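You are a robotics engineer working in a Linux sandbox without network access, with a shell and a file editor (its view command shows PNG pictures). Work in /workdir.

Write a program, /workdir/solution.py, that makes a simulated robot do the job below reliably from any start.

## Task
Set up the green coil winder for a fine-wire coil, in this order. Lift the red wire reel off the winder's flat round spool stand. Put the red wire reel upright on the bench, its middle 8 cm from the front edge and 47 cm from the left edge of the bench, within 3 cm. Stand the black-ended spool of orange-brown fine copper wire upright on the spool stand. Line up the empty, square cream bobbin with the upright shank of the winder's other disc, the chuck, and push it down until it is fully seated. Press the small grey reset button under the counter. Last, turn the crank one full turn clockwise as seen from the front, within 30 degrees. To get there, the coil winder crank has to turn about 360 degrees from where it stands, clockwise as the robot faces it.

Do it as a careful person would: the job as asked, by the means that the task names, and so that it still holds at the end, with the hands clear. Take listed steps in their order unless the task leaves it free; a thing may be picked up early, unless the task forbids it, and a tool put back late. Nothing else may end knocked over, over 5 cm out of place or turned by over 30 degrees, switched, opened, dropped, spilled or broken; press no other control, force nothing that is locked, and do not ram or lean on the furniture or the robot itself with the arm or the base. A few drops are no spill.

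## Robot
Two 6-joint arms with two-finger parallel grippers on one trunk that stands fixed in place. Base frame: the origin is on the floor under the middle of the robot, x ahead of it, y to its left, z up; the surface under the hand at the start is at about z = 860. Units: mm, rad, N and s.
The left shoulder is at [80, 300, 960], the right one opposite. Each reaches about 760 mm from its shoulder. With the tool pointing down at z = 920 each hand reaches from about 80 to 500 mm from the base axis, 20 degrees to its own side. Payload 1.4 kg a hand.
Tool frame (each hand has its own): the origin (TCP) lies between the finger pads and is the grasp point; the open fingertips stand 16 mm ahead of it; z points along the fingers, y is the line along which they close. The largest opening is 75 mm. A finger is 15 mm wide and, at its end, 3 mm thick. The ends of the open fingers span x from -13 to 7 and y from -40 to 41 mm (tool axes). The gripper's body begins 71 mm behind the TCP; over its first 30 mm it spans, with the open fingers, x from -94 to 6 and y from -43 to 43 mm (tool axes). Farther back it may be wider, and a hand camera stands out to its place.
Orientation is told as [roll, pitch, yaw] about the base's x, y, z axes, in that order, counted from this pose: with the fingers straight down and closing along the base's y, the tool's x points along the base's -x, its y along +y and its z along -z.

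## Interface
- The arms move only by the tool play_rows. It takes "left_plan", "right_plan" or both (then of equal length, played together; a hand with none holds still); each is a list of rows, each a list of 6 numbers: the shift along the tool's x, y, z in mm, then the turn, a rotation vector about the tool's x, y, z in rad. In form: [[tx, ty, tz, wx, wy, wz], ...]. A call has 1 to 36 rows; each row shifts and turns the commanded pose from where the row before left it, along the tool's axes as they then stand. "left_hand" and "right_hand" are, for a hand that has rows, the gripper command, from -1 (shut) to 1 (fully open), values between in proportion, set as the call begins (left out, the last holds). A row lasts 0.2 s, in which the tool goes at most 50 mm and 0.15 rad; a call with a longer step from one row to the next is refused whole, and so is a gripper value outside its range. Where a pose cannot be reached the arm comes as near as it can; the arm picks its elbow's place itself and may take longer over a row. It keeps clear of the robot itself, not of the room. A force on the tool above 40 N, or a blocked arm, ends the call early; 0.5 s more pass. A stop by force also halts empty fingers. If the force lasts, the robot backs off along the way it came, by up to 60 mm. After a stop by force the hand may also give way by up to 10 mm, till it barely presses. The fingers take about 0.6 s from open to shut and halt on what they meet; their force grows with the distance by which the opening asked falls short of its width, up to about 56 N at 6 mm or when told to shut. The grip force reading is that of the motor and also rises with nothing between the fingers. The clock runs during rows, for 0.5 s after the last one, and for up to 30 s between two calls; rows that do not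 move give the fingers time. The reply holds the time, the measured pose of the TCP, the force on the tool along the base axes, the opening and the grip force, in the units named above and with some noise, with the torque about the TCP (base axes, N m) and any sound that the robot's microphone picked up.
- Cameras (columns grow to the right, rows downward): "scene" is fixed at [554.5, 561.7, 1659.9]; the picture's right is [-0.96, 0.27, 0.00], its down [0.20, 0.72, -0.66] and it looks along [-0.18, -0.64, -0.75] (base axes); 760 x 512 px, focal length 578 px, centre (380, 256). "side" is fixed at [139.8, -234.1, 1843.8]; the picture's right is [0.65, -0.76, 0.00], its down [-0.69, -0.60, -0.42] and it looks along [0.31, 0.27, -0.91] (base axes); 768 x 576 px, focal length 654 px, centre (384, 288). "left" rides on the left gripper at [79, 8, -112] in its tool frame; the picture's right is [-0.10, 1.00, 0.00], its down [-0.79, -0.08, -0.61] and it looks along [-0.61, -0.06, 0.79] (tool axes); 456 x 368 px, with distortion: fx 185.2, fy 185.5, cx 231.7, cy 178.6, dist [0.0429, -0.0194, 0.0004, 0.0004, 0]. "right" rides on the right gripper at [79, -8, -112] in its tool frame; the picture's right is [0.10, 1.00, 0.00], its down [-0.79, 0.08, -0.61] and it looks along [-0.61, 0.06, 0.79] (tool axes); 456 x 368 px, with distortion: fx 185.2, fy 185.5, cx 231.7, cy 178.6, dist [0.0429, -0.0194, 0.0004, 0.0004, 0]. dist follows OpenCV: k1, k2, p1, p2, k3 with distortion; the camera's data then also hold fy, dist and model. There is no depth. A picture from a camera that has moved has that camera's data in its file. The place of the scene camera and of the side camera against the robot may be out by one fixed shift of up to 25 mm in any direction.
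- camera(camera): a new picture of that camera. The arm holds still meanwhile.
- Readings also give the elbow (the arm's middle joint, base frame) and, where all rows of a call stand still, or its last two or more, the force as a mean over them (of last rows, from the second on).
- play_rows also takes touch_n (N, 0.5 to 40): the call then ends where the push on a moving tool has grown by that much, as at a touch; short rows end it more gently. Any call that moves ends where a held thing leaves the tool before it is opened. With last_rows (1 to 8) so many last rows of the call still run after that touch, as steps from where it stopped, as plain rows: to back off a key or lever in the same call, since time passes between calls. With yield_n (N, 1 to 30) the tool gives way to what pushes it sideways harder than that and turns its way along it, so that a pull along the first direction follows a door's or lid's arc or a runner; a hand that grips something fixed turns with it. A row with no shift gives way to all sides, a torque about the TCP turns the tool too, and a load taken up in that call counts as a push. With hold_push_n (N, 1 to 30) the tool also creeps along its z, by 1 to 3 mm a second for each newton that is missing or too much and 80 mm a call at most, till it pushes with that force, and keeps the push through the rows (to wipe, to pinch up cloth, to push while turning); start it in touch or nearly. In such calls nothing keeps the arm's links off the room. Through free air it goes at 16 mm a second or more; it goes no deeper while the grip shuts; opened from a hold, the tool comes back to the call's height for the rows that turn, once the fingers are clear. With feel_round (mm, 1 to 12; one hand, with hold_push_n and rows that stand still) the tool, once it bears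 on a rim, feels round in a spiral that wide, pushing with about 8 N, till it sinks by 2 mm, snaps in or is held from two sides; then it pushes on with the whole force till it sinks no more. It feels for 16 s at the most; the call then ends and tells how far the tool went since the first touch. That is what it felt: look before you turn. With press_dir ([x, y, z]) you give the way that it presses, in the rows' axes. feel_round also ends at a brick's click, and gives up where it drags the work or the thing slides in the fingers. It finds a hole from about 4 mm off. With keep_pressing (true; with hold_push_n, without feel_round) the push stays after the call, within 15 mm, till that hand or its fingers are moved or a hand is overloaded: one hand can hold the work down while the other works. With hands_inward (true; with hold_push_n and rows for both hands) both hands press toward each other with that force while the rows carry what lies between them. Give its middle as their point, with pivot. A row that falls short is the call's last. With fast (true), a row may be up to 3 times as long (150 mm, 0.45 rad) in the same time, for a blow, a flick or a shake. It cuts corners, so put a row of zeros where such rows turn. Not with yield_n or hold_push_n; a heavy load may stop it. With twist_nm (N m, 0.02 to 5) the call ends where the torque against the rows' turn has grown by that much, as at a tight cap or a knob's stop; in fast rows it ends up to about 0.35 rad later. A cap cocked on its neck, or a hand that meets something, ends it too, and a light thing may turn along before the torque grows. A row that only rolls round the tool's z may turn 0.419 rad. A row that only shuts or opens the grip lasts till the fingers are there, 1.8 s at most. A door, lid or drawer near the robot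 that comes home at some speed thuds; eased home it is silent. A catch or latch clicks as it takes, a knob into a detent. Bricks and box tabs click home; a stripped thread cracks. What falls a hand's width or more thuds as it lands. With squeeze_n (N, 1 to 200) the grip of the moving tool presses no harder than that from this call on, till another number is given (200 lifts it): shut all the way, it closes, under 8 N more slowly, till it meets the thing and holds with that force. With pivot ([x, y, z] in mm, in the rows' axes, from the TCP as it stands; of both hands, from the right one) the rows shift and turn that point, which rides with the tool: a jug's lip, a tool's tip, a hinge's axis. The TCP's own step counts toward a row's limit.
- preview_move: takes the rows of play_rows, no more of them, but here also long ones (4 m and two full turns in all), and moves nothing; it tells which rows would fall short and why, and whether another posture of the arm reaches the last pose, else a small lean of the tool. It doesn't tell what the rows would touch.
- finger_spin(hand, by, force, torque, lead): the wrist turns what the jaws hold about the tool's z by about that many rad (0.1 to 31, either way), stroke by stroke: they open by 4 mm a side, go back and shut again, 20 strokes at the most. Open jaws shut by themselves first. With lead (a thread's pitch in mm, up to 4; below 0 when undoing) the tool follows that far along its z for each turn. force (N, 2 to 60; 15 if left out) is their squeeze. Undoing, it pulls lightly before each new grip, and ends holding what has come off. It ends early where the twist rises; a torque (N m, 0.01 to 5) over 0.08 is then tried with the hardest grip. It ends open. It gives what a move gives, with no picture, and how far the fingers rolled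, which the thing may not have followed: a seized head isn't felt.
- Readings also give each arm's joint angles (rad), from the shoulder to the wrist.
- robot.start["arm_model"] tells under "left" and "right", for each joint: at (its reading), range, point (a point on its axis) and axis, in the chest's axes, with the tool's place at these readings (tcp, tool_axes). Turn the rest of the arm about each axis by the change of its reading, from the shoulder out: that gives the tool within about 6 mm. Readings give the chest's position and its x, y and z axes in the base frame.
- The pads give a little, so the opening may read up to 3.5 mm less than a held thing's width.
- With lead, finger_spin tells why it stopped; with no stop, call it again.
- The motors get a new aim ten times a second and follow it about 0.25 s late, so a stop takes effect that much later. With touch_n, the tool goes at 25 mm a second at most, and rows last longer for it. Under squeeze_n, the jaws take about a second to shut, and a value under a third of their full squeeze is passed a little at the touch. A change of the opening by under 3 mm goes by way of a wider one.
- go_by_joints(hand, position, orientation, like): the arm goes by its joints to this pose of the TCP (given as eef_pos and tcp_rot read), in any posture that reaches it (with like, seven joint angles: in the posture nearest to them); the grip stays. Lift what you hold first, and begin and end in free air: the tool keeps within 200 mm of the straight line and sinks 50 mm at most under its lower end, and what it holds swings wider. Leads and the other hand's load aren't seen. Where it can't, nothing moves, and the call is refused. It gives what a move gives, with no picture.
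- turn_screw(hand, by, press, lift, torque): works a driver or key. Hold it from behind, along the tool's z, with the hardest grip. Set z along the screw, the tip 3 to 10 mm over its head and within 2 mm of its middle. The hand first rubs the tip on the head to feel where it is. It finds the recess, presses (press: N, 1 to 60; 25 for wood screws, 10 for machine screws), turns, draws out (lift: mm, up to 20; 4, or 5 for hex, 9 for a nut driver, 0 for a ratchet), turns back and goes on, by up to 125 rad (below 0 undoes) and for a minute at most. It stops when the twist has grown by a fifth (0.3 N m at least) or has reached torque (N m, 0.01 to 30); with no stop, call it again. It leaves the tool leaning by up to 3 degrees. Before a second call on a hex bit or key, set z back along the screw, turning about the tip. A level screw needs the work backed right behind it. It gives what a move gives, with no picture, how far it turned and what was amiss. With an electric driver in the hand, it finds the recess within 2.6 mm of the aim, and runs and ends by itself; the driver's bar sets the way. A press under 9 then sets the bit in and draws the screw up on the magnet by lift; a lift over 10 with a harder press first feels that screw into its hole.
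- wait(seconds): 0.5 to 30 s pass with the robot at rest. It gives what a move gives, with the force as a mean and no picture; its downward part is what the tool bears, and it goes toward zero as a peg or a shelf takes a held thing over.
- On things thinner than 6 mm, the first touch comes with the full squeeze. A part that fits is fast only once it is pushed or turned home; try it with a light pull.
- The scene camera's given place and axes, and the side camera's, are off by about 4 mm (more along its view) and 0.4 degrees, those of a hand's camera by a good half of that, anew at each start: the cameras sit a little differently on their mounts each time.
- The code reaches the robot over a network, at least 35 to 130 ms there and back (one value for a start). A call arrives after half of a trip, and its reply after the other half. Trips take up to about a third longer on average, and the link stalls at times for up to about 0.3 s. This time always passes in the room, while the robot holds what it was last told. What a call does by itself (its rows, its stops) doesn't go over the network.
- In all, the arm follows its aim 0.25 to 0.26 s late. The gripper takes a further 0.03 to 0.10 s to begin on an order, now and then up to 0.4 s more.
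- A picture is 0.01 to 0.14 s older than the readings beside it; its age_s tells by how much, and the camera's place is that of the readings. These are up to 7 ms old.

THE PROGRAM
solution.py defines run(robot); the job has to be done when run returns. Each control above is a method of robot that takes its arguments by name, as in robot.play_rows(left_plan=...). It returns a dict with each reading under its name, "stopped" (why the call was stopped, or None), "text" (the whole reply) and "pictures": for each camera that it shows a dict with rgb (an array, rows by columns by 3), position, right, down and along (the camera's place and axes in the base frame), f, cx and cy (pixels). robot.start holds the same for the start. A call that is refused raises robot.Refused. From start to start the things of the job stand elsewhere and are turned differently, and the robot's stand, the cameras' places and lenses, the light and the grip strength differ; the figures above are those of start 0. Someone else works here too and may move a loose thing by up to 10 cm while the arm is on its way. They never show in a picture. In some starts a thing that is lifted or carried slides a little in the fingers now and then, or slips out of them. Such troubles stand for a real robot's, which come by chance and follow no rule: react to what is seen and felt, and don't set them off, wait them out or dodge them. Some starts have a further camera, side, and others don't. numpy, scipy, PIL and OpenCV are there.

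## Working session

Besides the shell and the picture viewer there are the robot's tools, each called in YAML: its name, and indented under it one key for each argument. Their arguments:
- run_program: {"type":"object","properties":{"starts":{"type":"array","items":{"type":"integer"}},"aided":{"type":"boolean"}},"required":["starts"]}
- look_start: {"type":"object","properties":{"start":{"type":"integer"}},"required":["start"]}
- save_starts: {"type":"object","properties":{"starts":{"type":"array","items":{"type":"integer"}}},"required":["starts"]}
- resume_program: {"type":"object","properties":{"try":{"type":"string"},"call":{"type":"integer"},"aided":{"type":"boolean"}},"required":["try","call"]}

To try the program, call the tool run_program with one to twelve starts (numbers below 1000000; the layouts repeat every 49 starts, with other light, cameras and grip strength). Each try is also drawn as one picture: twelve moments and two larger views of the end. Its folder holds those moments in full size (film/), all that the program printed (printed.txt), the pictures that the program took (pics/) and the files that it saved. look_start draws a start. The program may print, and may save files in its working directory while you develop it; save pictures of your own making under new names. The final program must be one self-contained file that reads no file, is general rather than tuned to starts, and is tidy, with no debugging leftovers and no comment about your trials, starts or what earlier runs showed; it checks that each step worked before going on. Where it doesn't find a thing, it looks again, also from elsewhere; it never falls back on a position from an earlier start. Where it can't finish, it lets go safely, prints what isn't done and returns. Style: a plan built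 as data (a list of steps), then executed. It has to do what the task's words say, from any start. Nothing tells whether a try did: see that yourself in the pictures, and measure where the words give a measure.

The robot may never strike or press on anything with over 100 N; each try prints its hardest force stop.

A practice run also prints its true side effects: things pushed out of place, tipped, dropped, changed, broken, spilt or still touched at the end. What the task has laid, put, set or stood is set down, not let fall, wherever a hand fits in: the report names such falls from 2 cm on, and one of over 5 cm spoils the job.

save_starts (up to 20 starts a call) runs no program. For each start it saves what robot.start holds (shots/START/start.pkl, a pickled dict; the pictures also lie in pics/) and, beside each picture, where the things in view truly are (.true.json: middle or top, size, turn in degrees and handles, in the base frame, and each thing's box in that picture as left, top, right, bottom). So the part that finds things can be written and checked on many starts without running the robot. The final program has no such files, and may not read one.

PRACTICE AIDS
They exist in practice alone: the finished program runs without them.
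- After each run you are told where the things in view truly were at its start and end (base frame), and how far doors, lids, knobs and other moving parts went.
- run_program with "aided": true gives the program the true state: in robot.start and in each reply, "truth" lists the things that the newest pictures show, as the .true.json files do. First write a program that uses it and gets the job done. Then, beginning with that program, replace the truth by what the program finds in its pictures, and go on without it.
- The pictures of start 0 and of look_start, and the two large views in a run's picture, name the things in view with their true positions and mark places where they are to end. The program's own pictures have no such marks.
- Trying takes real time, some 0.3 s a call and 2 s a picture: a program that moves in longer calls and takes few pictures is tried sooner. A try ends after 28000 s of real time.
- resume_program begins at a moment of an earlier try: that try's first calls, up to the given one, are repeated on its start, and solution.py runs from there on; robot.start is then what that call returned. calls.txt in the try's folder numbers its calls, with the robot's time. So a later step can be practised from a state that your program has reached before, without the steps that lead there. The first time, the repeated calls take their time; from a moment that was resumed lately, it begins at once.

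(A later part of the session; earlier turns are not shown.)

run_program:
  starts: [276,277,278,279,280,281,282,283,284,285,286,287]

```text
start 276: the program ran to its end; ended at 256 s after 144 calls; force stops 0; side effects: none; picture: runs/049_start276/film.png
truly, at the start (base frame, mm): insulated wire reel middle [621.0, -48.0, 1001.0], turned -174.0 degrees; fine copper wire spool middle [471.0, 162.0, 885.0], turned 21.0 degrees; winder spool stand top [610.0, -55.0, 984.0], turned -90.0 degrees; coil bobbin middle [541.0, 258.0, 882.0], turned 88.0 degrees; winder chuck top [590.0, 80.0, 987.0], turned -90.0 degrees; coil winder reset button middle [507.0, 85.0, 898.0], slid to -0.0 (shut 0.0, open 3.0); coil winder crank middle [475.0, -40.0, 899.0], turned to -0.0 degrees (shut 0.0, open 360.0); new field coil middle [490.0, -331.0, 876.0], turned -90.0 degrees; varnish brush middle [590.0, -441.0, 867.0], turned -170.0 degrees; varnish tin middle [650.0, -331.0, 890.0], turned -90.0 degrees; winding bench left drawer middle [584.0, -200.0, 743.0], slid to 0.0 (shut 0.0, open 386.0); coil winder spindle middle [590.0, 80.0, 986.0], turned to 0.0 degrees (shut 0.0, open 360.0)
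truly, at the end (base frame, mm): insulated wire reel middle [457.0, -170.0, 877.0], turned -167.0 degrees; fine copper wire spool middle [607.0, -56.0, 1009.0], turned 14.0 degrees; winder spool stand top [610.0, -55.0, 984.0], turned -90.0 degrees; coil bobbin middle [590.0, 78.0, 1009.0], turned 108.0 degrees; winder chuck top [590.0, 80.0, 987.0], turned -71.0 degrees; coil winder reset button middle [507.0, 85.0, 898.0], slid to -0.0 (shut 0.0, open 3.0); coil winder crank middle [475.0, -39.0, 899.0], turned to 362.4 degrees (shut 0.0, open 360.0); new field coil middle [490.0, -331.0, 876.0], turned -90.0 degrees; varnish brush middle [590.0, -441.0, 867.0], turned -170.0 degrees; coil winder spindle middle [590.0, 80.0, 986.0], turned to 2899.2 degrees (shut 0.0, open 360.0); varnish tin middle [650.0, -331.0, 890.0], turned -90.0 degrees
truly, parts that move: coil winder reset button slides from 0 (shut) to 3 (open) mm: -0 at the start, -0 to 3 on the way, -0 at the end; coil winder crank turns from 0 (shut) to 360 (open) degrees: -0 at the start, -0.1 to 362.4 on the way, 362.4 at the end; winding bench left drawer slides from 0 (shut) to 386 (open) mm: 0 at the start, 0 to 0 on the way, 0 at the end; coil winder spindle turns from 0 (shut) to 360 (open) degrees: 0 at the start, -0.6 to 2899.2 on the way, 2899.2 at the end
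The winder is set up.

start 277: the program ran to its end; ended at 341 s after 171 calls; force stops 0; side effects: none; picture: runs/049_start277/film.png
truly, at the start (base frame, mm): insulated wire reel middle [598.0, -48.0, 1001.0], turned -160.0 degrees; fine copper wire spool middle [490.0, 237.0, 885.0], turned -139.0 degrees; winder spool stand top [610.0, -55.0, 984.0], turned -90.0 degrees; coil bobbin middle [675.0, 192.0, 882.0], turned -171.0 degrees; winder chuck top [590.0, 80.0, 987.0], turned -90.0 degrees; coil winder reset button middle [507.0, 85.0, 898.0], slid to -0.0 (shut 0.0, open 3.0); coil winder crank middle [475.0, -40.0, 899.0], turned to -0.0 degrees (shut 0.0, open 360.0); new field coil middle [490.0, -330.0, 876.0], turned -90.0 degrees; varnish brush middle [590.0, -440.0, 867.0], turned -170.0 degrees; winding bench left drawer middle [584.0, -200.0, 743.0], slid to 0.0 (shut 0.0, open 386.0); varnish tin middle [650.0, -330.0, 890.0], turned -90.0 degrees; coil winder spindle middle [590.0, 80.0, 986.0], turned to 0.0 degrees (shut 0.0, open 360.0)
truly, at the end (base frame, mm): insulated wire reel middle [464.0, -167.0, 877.0], turned -160.0 degrees; fine copper wire spool middle [612.0, -52.0, 1009.0], turned -147.0 degrees; winder spool stand top [610.0, -55.0, 984.0], turned -90.0 degrees; coil bobbin middle [592.0, 80.0, 1009.0], turned -46.0 degrees; winder chuck top [590.0, 80.0, 987.0], turned -47.0 degrees; coil winder crank middle [475.0, -37.0, 900.0], turned to 365.4 degrees (shut 0.0, open 360.0); new field coil middle [490.0, -330.0, 876.0], turned -90.0 degrees; varnish brush middle [590.0, -440.0, 867.0], turned -170.0 degrees; varnish tin middle [650.0, -330.0, 890.0], turned -90.0 degrees; coil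 winder spindle middle [590.0, 80.0, 986.0], turned to 2923.3 degrees (shut 0.0, open 360.0); winding bench left drawer middle [584.0, -200.0, 743.0], slid to 0.0 (shut 0.0, open 386.0)
truly, parts that move: coil winder reset button slides from 0 (shut) to 3 (open) mm: -0 at the start, -0 to 3 on the way, -0 at the end; coil winder crank turns from 0 (shut) to 360 (open) degrees: -0 at the start, -0.2 to 365.4 on the way, 365.4 at the end; winding bench left drawer slides from 0 (shut) to 386 (open) mm: 0 at the start, 0 to 0 on the way, 0 at the end; coil winder spindle turns from 0 (shut) to 360 (open) degrees: 0 at the start, -1.3 to 2923.3 on the way, 2923.3 at the end
The winder is set up.

start 278: the program ran to its end; ended at 301 s after 161 calls; force stops 0; side effects: none; picture: runs/049_start278/film.png
truly, at the start (base frame, mm): insulated wire reel middle [618.0, -104.0, 1001.0], turned -13.0 degrees; fine copper wire spool middle [475.0, 193.0, 885.0], turned 40.0 degrees; winder spool stand top [610.0, -105.0, 984.0], turned -90.0 degrees; coil bobbin middle [672.0, 220.0, 882.0], turned 9.0 degrees; winder chuck top [590.0, 30.0, 987.0], turned -90.0 degrees; coil winder reset button middle [507.0, 35.0, 898.0], slid to -0.0 (shut 0.0, open 3.0); coil winder crank middle [475.0, -90.0, 899.0], turned to -0.0 degrees (shut 0.0, open 360.0); new field coil middle [517.0, -420.0, 876.0], turned -90.0 degrees; winding bench left drawer middle [584.0, -250.0, 743.0], slid to 0.0 (shut 0.0, open 386.0); varnish tin middle [677.0, -420.0, 890.0], turned -90.0 degrees; varnish brush middle [617.0, -530.0, 867.0], turned -170.0 degrees; coil winder spindle middle [590.0, 30.0, 986.0], turned to 0.0 degrees (shut 0.0, open 360.0)
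truly, at the end (base frame, mm): insulated wire reel middle [460.0, -216.0, 877.0], turned -5.0 degrees; fine copper wire spool middle [608.0, -105.0, 1009.0], turned 18.0 degrees; winder spool stand top [610.0, -105.0, 984.0], turned -90.0 degrees; coil bobbin middle [591.0, 29.0, 1009.0], turned 24.0 degrees; winder chuck top [590.0, 30.0, 987.0], turned -66.0 degrees; coil winder reset button middle [507.0, 35.0, 898.0], slid to -0.0 (shut 0.0, open 3.0); coil winder crank middle [475.0, -88.0, 899.0], turned to 363.0 degrees (shut 0.0, open 360.0); new field coil middle [517.0, -420.0, 876.0], turned -90.0 degrees; varnish brush middle [617.0, -530.0, 867.0], turned -170.0 degrees; coil winder spindle middle [590.0, 30.0, 986.0], turned to 2904.4 degrees (shut 0.0, open 360.0); varnish tin middle [677.0, -420.0, 890.0], turned -90.0 degrees
truly, parts that move: coil winder reset button slides from 0 (shut) to 3 (open) mm: -0 at the start, -0 to 3 on the way, -0 at the end; coil winder crank turns from 0 (shut) to 360 (open) degrees: -0 at the start, -0 to 363 on the way, 363 at the end; winding bench left drawer slides from 0 (shut) to 386 (open) mm: 0 at the start, 0 to 0 on the way, 0 at the end; coil winder spindle turns from 0 (shut) to 360 (open) degrees: 0 at the start, 0 to 2904.4 on the way, 2904.4 at the end
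Trouble: the bobbin moved as the hand came.
The winder is set up.

start 279: the program ran to its end; ended at 314 s after 173 calls; force stops 0; side effects: none; picture: runs/049_start279/film.png
truly, at the start (base frame, mm): insulated wire reel middle [607.0, -42.0, 1001.0], turned 124.0 degrees; fine copper wire spool middle [460.0, 124.0, 885.0], turned 107.0 degrees; winder spool stand top [610.0, -55.0, 984.0], turned -90.0 degrees; coil bobbin middle [666.0, 239.0, 882.0], turned 60.0 degrees; winder chuck top [590.0, 80.0, 987.0], turned -90.0 degrees; coil winder reset button middle [507.0, 85.0, 898.0], slid to -0.0 (shut 0.0, open 3.0); coil winder crank middle [475.0, -40.0, 899.0], turned to -0.0 degrees (shut 0.0, open 360.0); new field coil middle [490.0, -345.0, 876.0], turned -90.0 degrees; varnish brush middle [590.0, -455.0, 867.0], turned -170.0 degrees; winding bench left drawer middle [584.0, -200.0, 743.0], slid to 0.0 (shut 0.0, open 386.0); varnish tin middle [650.0, -345.0, 890.0], turned -90.0 degrees; coil winder spindle middle [590.0, 80.0, 986.0], turned to 0.0 degrees (shut 0.0, open 360.0)
truly, at the end (base frame, mm): insulated wire reel middle [457.0, -167.0, 877.0], turned 118.0 degrees; fine copper wire spool middle [609.0, -57.0, 1009.0], turned 99.0 degrees; winder spool stand top [610.0, -55.0, 984.0], turned -90.0 degrees; coil bobbin middle [591.0, 81.0, 1009.0], turned 140.0 degrees; winder chuck top [590.0, 80.0, 987.0], turned -40.0 degrees; coil winder reset button middle [507.0, 85.0, 898.0], slid to -0.0 (shut 0.0, open 3.0); coil winder crank middle [475.0, -36.0, 900.0], turned to 366.2 degrees (shut 0.0, open 360.0); new field coil middle [490.0, -345.0, 876.0], turned -90.0 degrees; varnish brush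 middle [590.0, -455.0, 867.0], turned -170.0 degrees; coil winder spindle middle [590.0, 80.0, 986.0], turned to 2929.5 degrees (shut 0.0, open 360.0); varnish tin middle [650.0, -345.0, 890.0], turned -90.0 degrees
truly, parts that move: coil winder reset button slides from 0 (shut) to 3 (open) mm: -0 at the start, -0 to 3 on the way, -0 at the end; coil winder crank turns from 0 (shut) to 360 (open) degrees: -0 at the start, -0.6 to 366.2 on the way, 366.2 at the end; winding bench left drawer slides from 0 (shut) to 386 (open) mm: 0 at the start, 0 to 0 on the way, 0 at the end; coil winder spindle turns from 0 (shut) to 360 (open) degrees: 0 at the start, -4.8 to 2929.5 on the way, 2929.5 at the end
Trouble: the bobbin moved as the hand came.
The winder is set up.

start 280: the program ran to its end; ended at 261 s after 146 calls; force stops 0; side effects: none; picture: runs/049_start280/film.png
truly, at the start (base frame, mm): insulated wire reel middle [604.0, -42.0, 1001.0], turned 65.0 degrees; fine copper wire spool middle [460.0, 112.0, 885.0], turned 76.0 degrees; winder spool stand top [610.0, -55.0, 984.0], turned -90.0 degrees; coil bobbin middle [531.0, 214.0, 882.0], turned 40.0 degrees; winder chuck top [590.0, 80.0, 987.0], turned -90.0 degrees; coil winder reset button middle [507.0, 85.0, 898.0], slid to -0.0 (shut 0.0, open 3.0); coil winder crank middle [475.0, -40.0, 899.0], turned to -0.0 degrees (shut 0.0, open 360.0); new field coil middle [453.0, -370.0, 876.0], turned -90.0 degrees; varnish brush middle [553.0, -480.0, 867.0], turned -170.0 degrees; coil winder spindle middle [590.0, 80.0, 986.0], turned to 0.0 degrees (shut 0.0, open 360.0); varnish tin middle [613.0, -370.0, 890.0], turned -90.0 degrees; winding bench left drawer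 middle [584.0, -200.0, 743.0], slid to 0.0 (shut 0.0, open 386.0)
truly, at the end (base frame, mm): insulated wire reel middle [460.0, -172.0, 877.0], turned 65.0 degrees; fine copper wire spool middle [608.0, -56.0, 1009.0], turned 68.0 degrees; winder spool stand top [610.0, -55.0, 984.0], turned -90.0 degrees; coil bobbin middle [592.0, 79.0, 1009.0], turned 113.0 degrees; winder chuck top [590.0, 80.0, 987.0], turned -66.0 degrees; coil winder reset button middle [507.0, 85.0, 898.0], slid to -0.0 (shut 0.0, open 3.0); coil winder crank middle [475.0, -38.0, 899.0], turned to 363.0 degrees (shut 0.0, open 360.0); new field coil middle [453.0, -370.0, 876.0], turned -90.0 degrees; varnish brush middle [553.0, -480.0, 867.0], turned -170.0 degrees; varnish tin middle [613.0, -370.0, 890.0], turned -90.0 degrees; coil winder spindle middle [590.0, 80.0, 986.0], turned to 2904.2 degrees (shut 0.0, open 360.0)
truly, parts that move: coil winder reset button slides from 0 (shut) to 3 (open) mm: -0 at the start, -0 to 3 on the way, -0 at the end; coil winder crank turns from 0 (shut) to 360 (open) degrees: -0 at the start, -0.1 to 363 on the way, 363 at the end; coil winder spindle turns from 0 (shut) to 360 (open) degrees: 0 at the start, -0.4 to 2904.2 on the way, 2904.2 at the end; winding bench left drawer slides from 0 (shut) to 386 (open) mm: 0 at the start, 0 to 0 on the way, 0 at the end
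The winder is set up.

start 281: the program ran to its end; ended at 316 s after 174 calls; force stops 0; side effects: none; picture: runs/049_start281/film.png
truly, at the start (base frame, mm): insulated wire reel middle [586.0, -153.0, 1001.0], turned 124.0 degrees; fine copper wire spool middle [456.0, -42.0, 885.0], turned 92.0 degrees; winder spool stand top [610.0, -155.0, 984.0], turned -90.0 degrees; coil bobbin middle [724.0, 48.0, 882.0], turned 54.0 degrees; winder chuck top [590.0, -20.0, 987.0], turned -90.0 degrees; coil winder reset button middle [507.0, -15.0, 898.0], slid to -0.0 (shut 0.0, open 3.0); coil winder crank middle [475.0, -140.0, 899.0], turned to -0.0 degrees (shut 0.0, open 360.0); new field coil middle [529.0, -470.0, 876.0], turned -90.0 degrees; winding bench left drawer middle [584.0, -300.0, 743.0], slid to 0.0 (shut 0.0, open 386.0); varnish tin middle [689.0, -470.0, 890.0], turned -90.0 degrees; coil winder spindle middle [590.0, -20.0, 986.0], turned to 0.0 degrees (shut 0.0, open 360.0); varnish brush middle [629.0, -580.0, 867.0], turned -170.0 degrees
truly, at the end (base frame, mm): insulated wire reel middle [459.0, -269.0, 877.0], turned 121.0 degrees; fine copper wire spool middle [609.0, -156.0, 1009.0], turned 84.0 degrees; winder spool stand top [610.0, -155.0, 984.0], turned -90.0 degrees; coil bobbin middle [588.0, -19.0, 1009.0], turned 96.0 degrees; winder chuck top [590.0, -20.0, 987.0], turned -83.0 degrees; coil winder reset button middle [507.0, -15.0, 898.0], slid to -0.0 (shut 0.0, open 3.0); coil winder crank middle [475.0, -139.0, 899.0], turned to 360.9 degrees (shut 0.0, open 360.0); new field coil middle [529.0, -470.0, 876.0], turned -90.0 degrees; blue component cabinet valves drawer middle [157.0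, 753.0, 1021.0], slid to -0.0 (shut 0.0, open 125.0); blue component cabinet motors six volt drawer middle [157.0, 753.0, 1096.0], slid to -0.0 (shut 0.0, open 125.0); blue component cabinet tuners drawer middle [157.0, 753.0, 1171.0], slid to 0.0 (shut 0.0, open 125.0); winding bench left drawer middle [584.0, -300.0, 743.0], slid to 0.0 (shut 0.0, open 386.0)
truly, parts that move: coil winder reset button slides from 0 (shut) to 3 (open) mm: -0 at the start, -0 to 3 on the way, -0 at the end; coil winder crank turns from 0 (shut) to 360 (open) degrees: -0 at the start, -0.1 to 360.9 on the way, 360.9 at the end; winding bench left drawer slides from 0 (shut) to 386 (open) mm: 0 at the start, 0 to 0 on the way, 0 at the end; coil winder spindle turns from 0 (shut) to 360 (open) degrees: 0 at the start, -0.4 to 2887.3 on the way, 2887.3 at the end; blue component cabinet motors six volt drawer slides from 0 (shut) to 125 (open) mm: -0 at the start, -0 to -0 on the way, -0 at the end; blue component cabinet valves drawer slides from 0 (shut) to 125 (open) mm: -0 at the start, -0 to -0 on the way, -0 at the end; blue component cabinet tuners drawer slides from 0 (shut) to 125 (open) mm: 0 at the start, 0 to 0 on the way, 0 at the end
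Trouble: the right arm was stopped: stopped in row 8 (right hand): the held thing left the tool; the commanded pose is now the measured one.
The winder is set up.

start 282: the program ran to its end; ended at 379 s after 168 calls; force stops 0; side effects: none; picture: runs/049_start282/film.png
truly, at the start (base frame, mm): insulated wire reel middle [604.0, -69.0, 1001.0], turned -65.0 degrees; fine copper wire spool middle [453.0, 112.0, 885.0], turned 77.0 degrees; winder spool stand top [610.0, -55.0, 984.0], turned -90.0 degrees; coil bobbin middle [431.0, 192.0, 882.0], turned -179.0 degrees; winder chuck top [590.0, 80.0, 987.0], turned -90.0 degrees; coil winder reset button middle [507.0, 85.0, 898.0], slid to -0.0 (shut 0.0, open 3.0); coil winder crank middle [475.0, -40.0, 899.0], turned to -0.0 degrees (shut 0.0, open 360.0); new field coil middle [435.0, -370.0, 876.0], turned -90.0 degrees; varnish brush middle [535.0, -480.0, 867.0], turned -170.0 degrees; varnish tin middle [595.0, -370.0, 890.0], turned -90.0 degrees; coil winder spindle middle [590.0, 80.0, 986.0], turned to 0.0 degrees (shut 0.0, open 360.0); winding bench left drawer middle [584.0, -200.0, 743.0], slid to 0.0 (shut 0.0, open 386.0)
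truly, at the end (base frame, mm): insulated wire reel middle [459.0, -169.0, 877.0], turned -79.0 degrees; fine copper wire spool middle [609.0, -56.0, 1009.0], turned 62.0 degrees; winder spool stand top [610.0, -55.0, 984.0], turned -90.0 degrees; coil bobbin middle [592.0, 81.0, 1009.0], turned -134.0 degrees; winder chuck top [590.0, 80.0, 987.0], turned -44.0 degrees; coil winder reset button middle [507.0, 85.0, 898.0], slid to -0.0 (shut 0.0, open 3.0); coil winder crank middle [475.0, -36.0, 900.0], turned to 365.7 degrees (shut 0.0, open 360.0); new field coil middle [435.0, -370.0, 876.0], turned -90.0 degrees; varnish brush middle [535.0, -480.0, 867.0], turned -170.0 degrees; varnish tin middle [595.0, -370.0, 890.0], turned -90.0 degrees; coil winder spindle middle [590.0, 80.0, 986.0], turned to 2925.8 degrees (shut 0.0, open 360.0)
truly, parts that move: coil winder reset button slides from 0 (shut) to 3 (open) mm: -0 at the start, -0 to 3 on the way, -0 at the end; coil winder crank turns from 0 (shut) to 360 (open) degrees: -0 at the start, -0.4 to 365.7 on the way, 365.7 at the end; coil winder spindle turns from 0 (shut) to 360 (open) degrees: 0 at the start, -2.9 to 2925.8 on the way, 2925.8 at the end; winding bench left drawer slides from 0 (shut) to 386 (open) mm: 0 at the start, 0 to 0 on the way, 0 at the end
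The winder is set up.

start 283: the program ran to its end; ended at 252 s after 141 calls; force stops 0; side effects: none; picture: runs/049_start283/film.png
truly, at the start (base frame, mm): insulated wire reel middle [565.0, -59.0, 1001.0], turned -23.0 degrees; fine copper wire spool middle [432.0, 192.0, 885.0], turned -52.0 degrees; winder spool stand top [610.0, -55.0, 984.0], turned -90.0 degrees; coil bobbin middle [596.0, 230.0, 882.0], turned 126.0 degrees; winder chuck top [590.0, 80.0, 987.0], turned -90.0 degrees; coil winder reset button middle [507.0, 85.0, 898.0], slid to -0.0 (shut 0.0, open 3.0); coil winder crank middle [475.0, -40.0, 899.0], turned to -0.0 degrees (shut 0.0, open 360.0); new field coil middle [490.0, -319.0, 876.0], turned -90.0 degrees; varnish brush middle [590.0, -429.0, 867.0], turned -170.0 degrees; varnish tin middle [650.0, -319.0, 890.0], turned -90.0 degrees; winding bench left drawer middle [584.0, -200.0, 743.0], slid to 0.0 (shut 0.0, open 386.0); coil winder spindle middle [590.0, 80.0, 986.0], turned to 0.0 degrees (shut 0.0, open 360.0)
truly, at the end (base frame, mm): insulated wire reel middle [458.0, -168.0, 877.0], turned -68.0 degrees; fine copper wire spool middle [608.0, -56.0, 1009.0], turned -67.0 degrees; winder spool stand top [610.0, -55.0, 984.0], turned -90.0 degrees; coil bobbin middle [590.0, 79.0, 1009.0], turned 176.0 degrees; winder chuck top [590.0, 80.0, 987.0], turned -91.0 degrees; coil winder reset button middle [507.0, 85.0, 898.0], slid to -0.0 (shut 0.0, open 3.0); coil winder crank middle [475.0, -40.0, 899.0], turned to 359.9 degrees (shut 0.0, open 360.0); new field coil middle [490.0, -319.0, 876.0], turned -90.0 degrees; varnish brush middle [590.0, -429.0, 867.0], turned -170.0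 degrees; coil winder spindle middle [590.0, 80.0, 986.0], turned to 2878.9 degrees (shut 0.0, open 360.0); varnish tin middle [650.0, -319.0, 890.0], turned -90.0 degrees
truly, parts that move: coil winder reset button slides from 0 (shut) to 3 (open) mm: -0 at the start, -0 to 3 on the way, -0 at the end; coil winder crank turns from 0 (shut) to 360 (open) degrees: -0 at the start, -0 to 359.9 on the way, 359.9 at the end; winding bench left drawer slides from 0 (shut) to 386 (open) mm: 0 at the start, 0 to 0 on the way, 0 at the end; coil winder spindle turns from 0 (shut) to 360 (open) degrees: 0 at the start, 0 to 2879 on the way, 2878.9 at the end
The winder is set up.

start 284: the program ran to its end; ended at 289 s after 154 calls; force stops 0; side effects: none; picture: runs/049_start284/film.png
truly, at the start (base frame, mm): insulated wire reel middle [623.0, -149.0, 1001.0], turned -104.0 degrees; fine copper wire spool middle [442.0, 156.0, 885.0], turned -71.0 degrees; winder spool stand top [610.0, -155.0, 984.0], turned -90.0 degrees; coil bobbin middle [560.0, 127.0, 882.0], turned -168.0 degrees; winder chuck top [590.0, -20.0, 987.0], turned -90.0 degrees; coil winder reset button middle [507.0, -15.0, 898.0], slid to -0.0 (shut 0.0, open 3.0); coil winder crank middle [475.0, -140.0, 899.0], turned to -0.0 degrees (shut 0.0, open 360.0); new field coil middle [441.0, -470.0, 876.0], turned -90.0 degrees; winding bench left drawer middle [584.0, -300.0, 743.0], slid to 0.0 (shut 0.0, open 386.0); varnish tin middle [601.0, -470.0, 890.0], turned -90.0 degrees; varnish brush middle [541.0, -580.0, 867.0], turned -170.0 degrees; coil winder spindle middle [590.0, -20.0, 986.0], turned to 0.0 degrees (shut 0.0, open 360.0)
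truly, at the end (base frame, mm): insulated wire reel middle [463.0, -271.0, 877.0], turned -104.0 degrees; fine copper wire spool middle [610.0, -155.0, 1009.0], turned -86.0 degrees; winder spool stand top [610.0, -155.0, 984.0], turned -90.0 degrees; coil bobbin middle [592.0, -21.0, 1009.0], turned -161.0 degrees; winder chuck top [590.0, -20.0, 987.0], turned -71.0 degrees; coil winder reset button middle [507.0, -15.0, 898.0], slid to -0.0 (shut 0.0, open 3.0); coil winder crank middle [475.0, -139.0, 899.0], turned to 362.4 degrees (shut 0.0, open 360.0); new field coil middle [441.0, -470.0, 876.0], turned -90.0 degrees; varnish tin middle [601.0, -470.0, 890.0], turned -90.0 degrees; varnish brush middle [541.0, -580.0, 867.0], turned -170.0 degrees; winding bench left drawer middle [584.0, -300.0, 743.0], slid to 0.0 (shut 0.0, open 386.0)
truly, parts that move: coil winder reset button slides from 0 (shut) to 3 (open) mm: -0 at the start, -0 to 3 on the way, -0 at the end; coil winder crank turns from 0 (shut) to 360 (open) degrees: -0 at the start, -0.1 to 362.4 on the way, 362.4 at the end; winding bench left drawer slides from 0 (shut) to 386 (open) mm: 0 at the start, 0 to 0 on the way, 0 at the end; coil winder spindle turns from 0 (shut) to 360 (open) degrees: 0 at the start, -0.5 to 2899.2 on the way, 2899.2 at the end
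The winder is set up.

start 285: the program ran to its end; ended at 298 s after 166 calls; force stops 0; side effects: none; picture: runs/049_start285/film.png
truly, at the start (base frame, mm): insulated wire reel middle [606.0, -173.0, 1001.0], turned -143.0 degrees; fine copper wire spool middle [445.0, 12.0, 885.0], turned -155.0 degrees; winder spool stand top [610.0, -155.0, 984.0], turned -90.0 degrees; coil bobbin middle [568.0, 122.0, 882.0], turned 47.0 degrees; winder chuck top [590.0, -20.0, 987.0], turned -90.0 degrees; coil winder reset button middle [507.0, -15.0, 898.0], slid to -0.0 (shut 0.0, open 3.0); coil winder crank middle [475.0, -140.0, 899.0], turned to -0.0 degrees (shut 0.0, open 360.0); new field coil middle [490.0, -431.0, 876.0], turned -90.0 degrees; winding bench left drawer middle [584.0, -300.0, 743.0], slid to 0.0 (shut 0.0, open 386.0); varnish tin middle [650.0, -431.0, 890.0], turned -90.0 degrees; varnish brush middle [590.0, -541.0, 867.0], turned -170.0 degrees; coil winder spindle middle [590.0, -20.0, 986.0], turned to 0.0 degrees (shut 0.0, open 360.0)
truly, at the end (base frame, mm): insulated wire reel middle [458.0, -269.0, 877.0], turned -151.0 degrees; fine copper wire spool middle [611.0, -154.0, 1009.0], turned -169.0 degrees; winder spool stand top [610.0, -155.0, 984.0], turned -90.0 degrees; coil bobbin middle [592.0, -20.0, 1009.0], turned 102.0 degrees; winder chuck top [590.0, -20.0, 987.0], turned -78.0 degrees; coil winder reset button middle [507.0, -15.0, 898.0], slid to -0.0 (shut 0.0, open 3.0); coil winder crank middle [475.0, -139.0, 899.0], turned to 361.5 degrees (shut 0.0, open 360.0); new field coil middle [490.0, -431.0, 876.0], turned -90.0 degrees; varnish brush middle [590.0, -541.0, 867.0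], turned -170.0 degrees; varnish tin middle [650.0, -431.0, 890.0], turned -90.0 degrees; winding bench left drawer middle [584.0, -300.0, 743.0], slid to 0.0 (shut 0.0, open 386.0); coil winder spindle middle [590.0, -20.0, 986.0], turned to 2891.7 degrees (shut 0.0, open 360.0)
truly, parts that move: coil winder reset button slides from 0 (shut) to 3 (open) mm: -0 at the start, -0 to 3 on the way, -0 at the end; coil winder crank turns from 0 (shut) to 360 (open) degrees: -0 at the start, -0.2 to 361.5 on the way, 361.5 at the end; winding bench left drawer slides from 0 (shut) to 386 (open) mm: 0 at the start, 0 to 0 on the way, 0 at the end; coil winder spindle turns from 0 (shut) to 360 (open) degrees: 0 at the start, -1.2 to 2891.7 on the way, 2891.7 at the end
The winder is set up.

start 286: the program ran to its end; ended at 272 s after 150 calls; force stops 0; side effects: none; picture: runs/049_start286/film.png
truly, at the start (base frame, mm): insulated wire reel middle [623.0, -13.0, 1001.0], turned -63.0 degrees; fine copper wire spool middle [441.0, 221.0, 885.0], turned -78.0 degrees; winder spool stand top [610.0, -5.0, 984.0], turned -90.0 degrees; coil bobbin middle [678.0, 290.0, 882.0], turned 78.0 degrees; winder chuck top [590.0, 130.0, 987.0], turned -90.0 degrees; coil winder reset button middle [507.0, 135.0, 898.0], slid to -0.0 (shut 0.0, open 3.0); coil winder crank middle [475.0, 10.0, 899.0], turned to -0.0 degrees (shut 0.0, open 360.0); new field coil middle [490.0, -280.0, 876.0], turned -90.0 degrees; varnish brush middle [590.0, -390.0, 867.0], turned -170.0 degrees; varnish tin middle [650.0, -280.0, 890.0], turned -90.0 degrees; winding bench left drawer middle [584.0, -150.0, 743.0], slid to 0.0 (shut 0.0, open 386.0);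 coil winder spindle middle [590.0, 130.0, 986.0], turned to 0.0 degrees (shut 0.0, open 360.0)
truly, at the end (base frame, mm): insulated wire reel middle [459.0, -120.0, 877.0], turned -48.0 degrees; fine copper wire spool middle [608.0, -5.0, 1009.0], turned -91.0 degrees; winder spool stand top [610.0, -5.0, 984.0], turned -90.0 degrees; coil bobbin middle [592.0, 131.0, 1009.0], turned 71.0 degrees; winder chuck top [590.0, 130.0, 987.0], turned -109.0 degrees; coil winder reset button middle [507.0, 135.0, 898.0], slid to -0.0 (shut 0.0, open 3.0); coil winder crank middle [475.0, 8.0, 899.0], turned to 357.6 degrees (shut 0.0, open 360.0); new field coil middle [490.0, -280.0, 876.0], turned -90.0 degrees; varnish brush middle [590.0, -390.0, 867.0], turned -170.0 degrees; coil winder spindle middle [590.0, 130.0, 986.0], turned to 2860.6 degrees (shut 0.0, open 360.0); varnish tin middle [650.0, -280.0, 890.0], turned -90.0 degrees
truly, parts that move: coil winder reset button slides from 0 (shut) to 3 (open) mm: -0 at the start, -0 to 3 on the way, -0 at the end; coil winder crank turns from 0 (shut) to 360 (open) degrees: -0 at the start, -1 to 357.6 on the way, 357.6 at the end; winding bench left drawer slides from 0 (shut) to 386 (open) mm: 0 at the start, 0 to 0 on the way, 0 at the end; coil winder spindle turns from 0 (shut) to 360 (open) degrees: 0 at the start, -7.6 to 2860.6 on the way, 2860.6 at the end
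The winder is set up.

start 287: the program ran to its end; ended at 276 s after 149 calls; force stops 0; side effects: none; picture: runs/049_start287/film.png
truly, at the start (base frame, mm): insulated wire reel middle [596.0, -49.0, 1001.0], turned -24.0 degrees; fine copper wire spool middle [480.0, 233.0, 885.0], turned 52.0 degrees; winder spool stand top [610.0, -55.0, 984.0], turned -90.0 degrees; coil bobbin middle [570.0, 261.0, 882.0], turned 80.0 degrees; winder chuck top [590.0, 80.0, 987.0], turned -90.0 degrees; coil winder reset button middle [507.0, 85.0, 898.0], slid to -0.0 (shut 0.0, open 3.0); coil winder crank middle [475.0, -40.0, 899.0], turned to -0.0 degrees (shut 0.0, open 360.0); new field coil middle [490.0, -329.0, 876.0], turned -90.0 degrees; varnish brush middle [590.0, -439.0, 867.0], turned -170.0 degrees; varnish tin middle [650.0, -329.0, 890.0], turned -90.0 degrees; winding bench left drawer middle [584.0, -200.0, 743.0], slid to 0.0 (shut 0.0, open 386.0); coil winder spindle middle [590.0, 80.0, 986.0], turned to 0.0 degrees (shut 0.0, open 360.0)
truly, at the end (base frame, mm): insulated wire reel middle [460.0, -168.0, 877.0], turned -24.0 degrees; fine copper wire spool middle [610.0, -55.0, 1009.0], turned 46.0 degrees; winder spool stand top [610.0, -55.0, 984.0], turned -90.0 degrees; coil bobbin middle [592.0, 79.0, 1009.0], turned 94.0 degrees; winder chuck top [590.0, 80.0, 987.0], turned -85.0 degrees; coil winder reset button middle [507.0, 85.0, 898.0], slid to -0.0 (shut 0.0, open 3.0); coil winder crank middle [475.0, -40.0, 899.0], turned to 360.6 degrees (shut 0.0, open 360.0); new field coil middle [490.0, -329.0, 876.0], turned -90.0 degrees; varnish brush middle [590.0, -439.0, 867.0], turned -170.0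 degrees; coil winder spindle middle [590.0, 80.0, 986.0], turned to 2884.9 degrees (shut 0.0, open 360.0); varnish tin middle [650.0, -329.0, 890.0], turned -90.0 degrees
truly, parts that move: coil winder reset button slides from 0 (shut) to 3 (open) mm: -0 at the start, -0 to 3 on the way, -0 at the end; coil winder crank turns from 0 (shut) to 360 (open) degrees: -0 at the start, -0 to 360.6 on the way, 360.6 at the end; winding bench left drawer slides from 0 (shut) to 386 (open) mm: 0 at the start, 0 to 0 on the way, 0 at the end; coil winder spindle turns from 0 (shut) to 360 (open) degrees: 0 at the start, 0 to 2884.9 on the way, 2884.9 at the end
The winder is set up.
```

```bash
cd /workdir && python ends.py 049; ls v/ends_049.png; cat ends.py
```

```text
(1824, 1152) 640 400
v/ends_049.png
import sys,glob
from PIL import Image,ImageDraw
run=sys.argv[1]
ds=sorted(glob.glob(f'runs/{run}_start*'),key=lambda d:int(d.split('start')[1]))
W,H=456,384
M=Image.new('RGB',(W*4,H*((len(ds)+3)//4)))
for i,d in enumerate(ds):
    f=sorted(glob.glob(d+'/film/*.png'))
    if not f: continue
    im=Image.open(f[-1]).convert('RGB')
    w,h=im.size
    im=im.crop((0,0,int(h*W/H),h)).resize((W,H),Image.LANCZOS)
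    ImageDraw.Draw(im).text((4,4),d.split('start')[1],fill=(255,255,0))
    M.paste(im,(W*(i%4),H*(i//4)))
M.save(f'v/ends_{run}.png'); print(M.size,w,h)
```

View /workdir/v/ends_049.png

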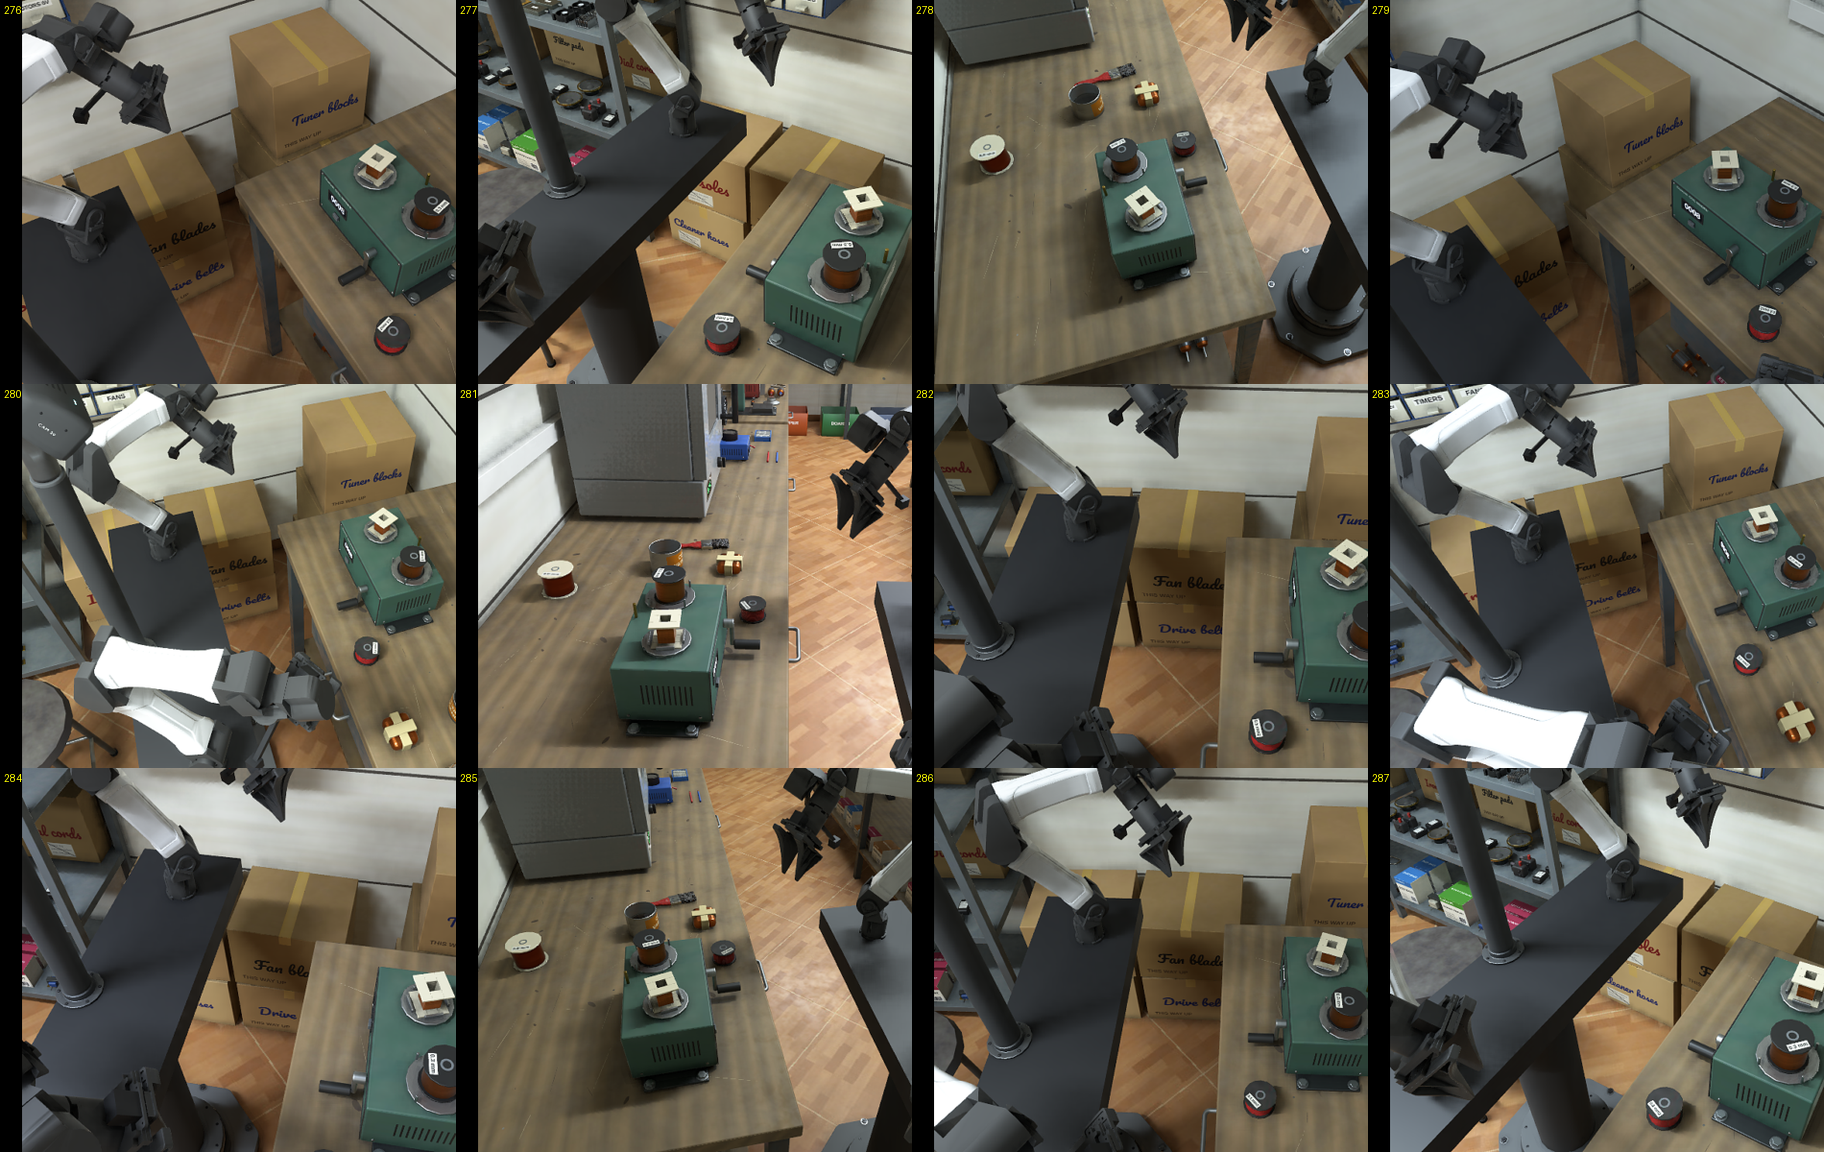

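View /workdir/runs/049_start281/film.png

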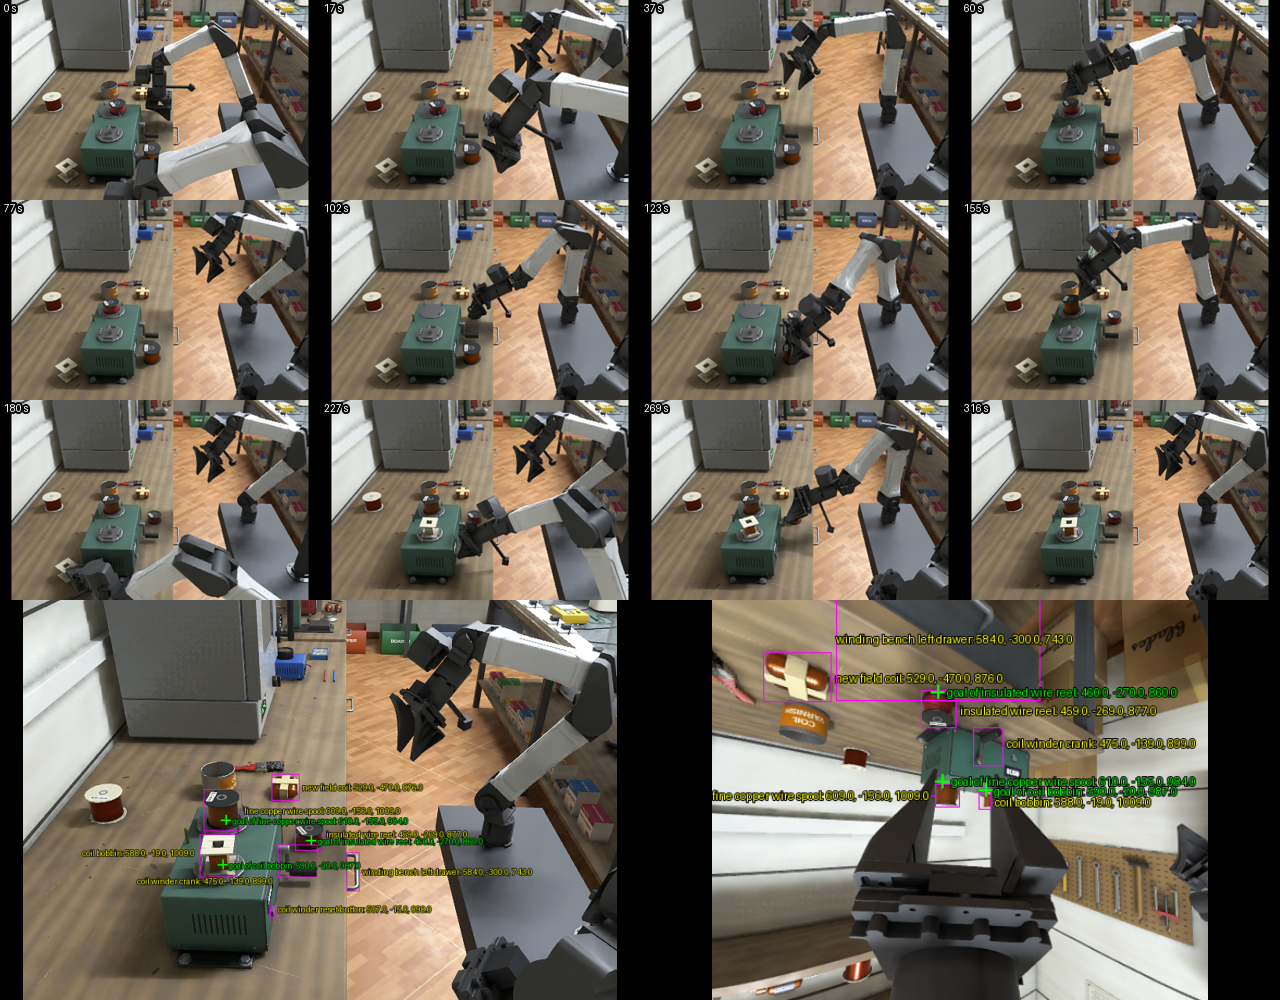

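```bash
cd /workdir && cp solution.py final_049.py
```

```text
(no output)
```

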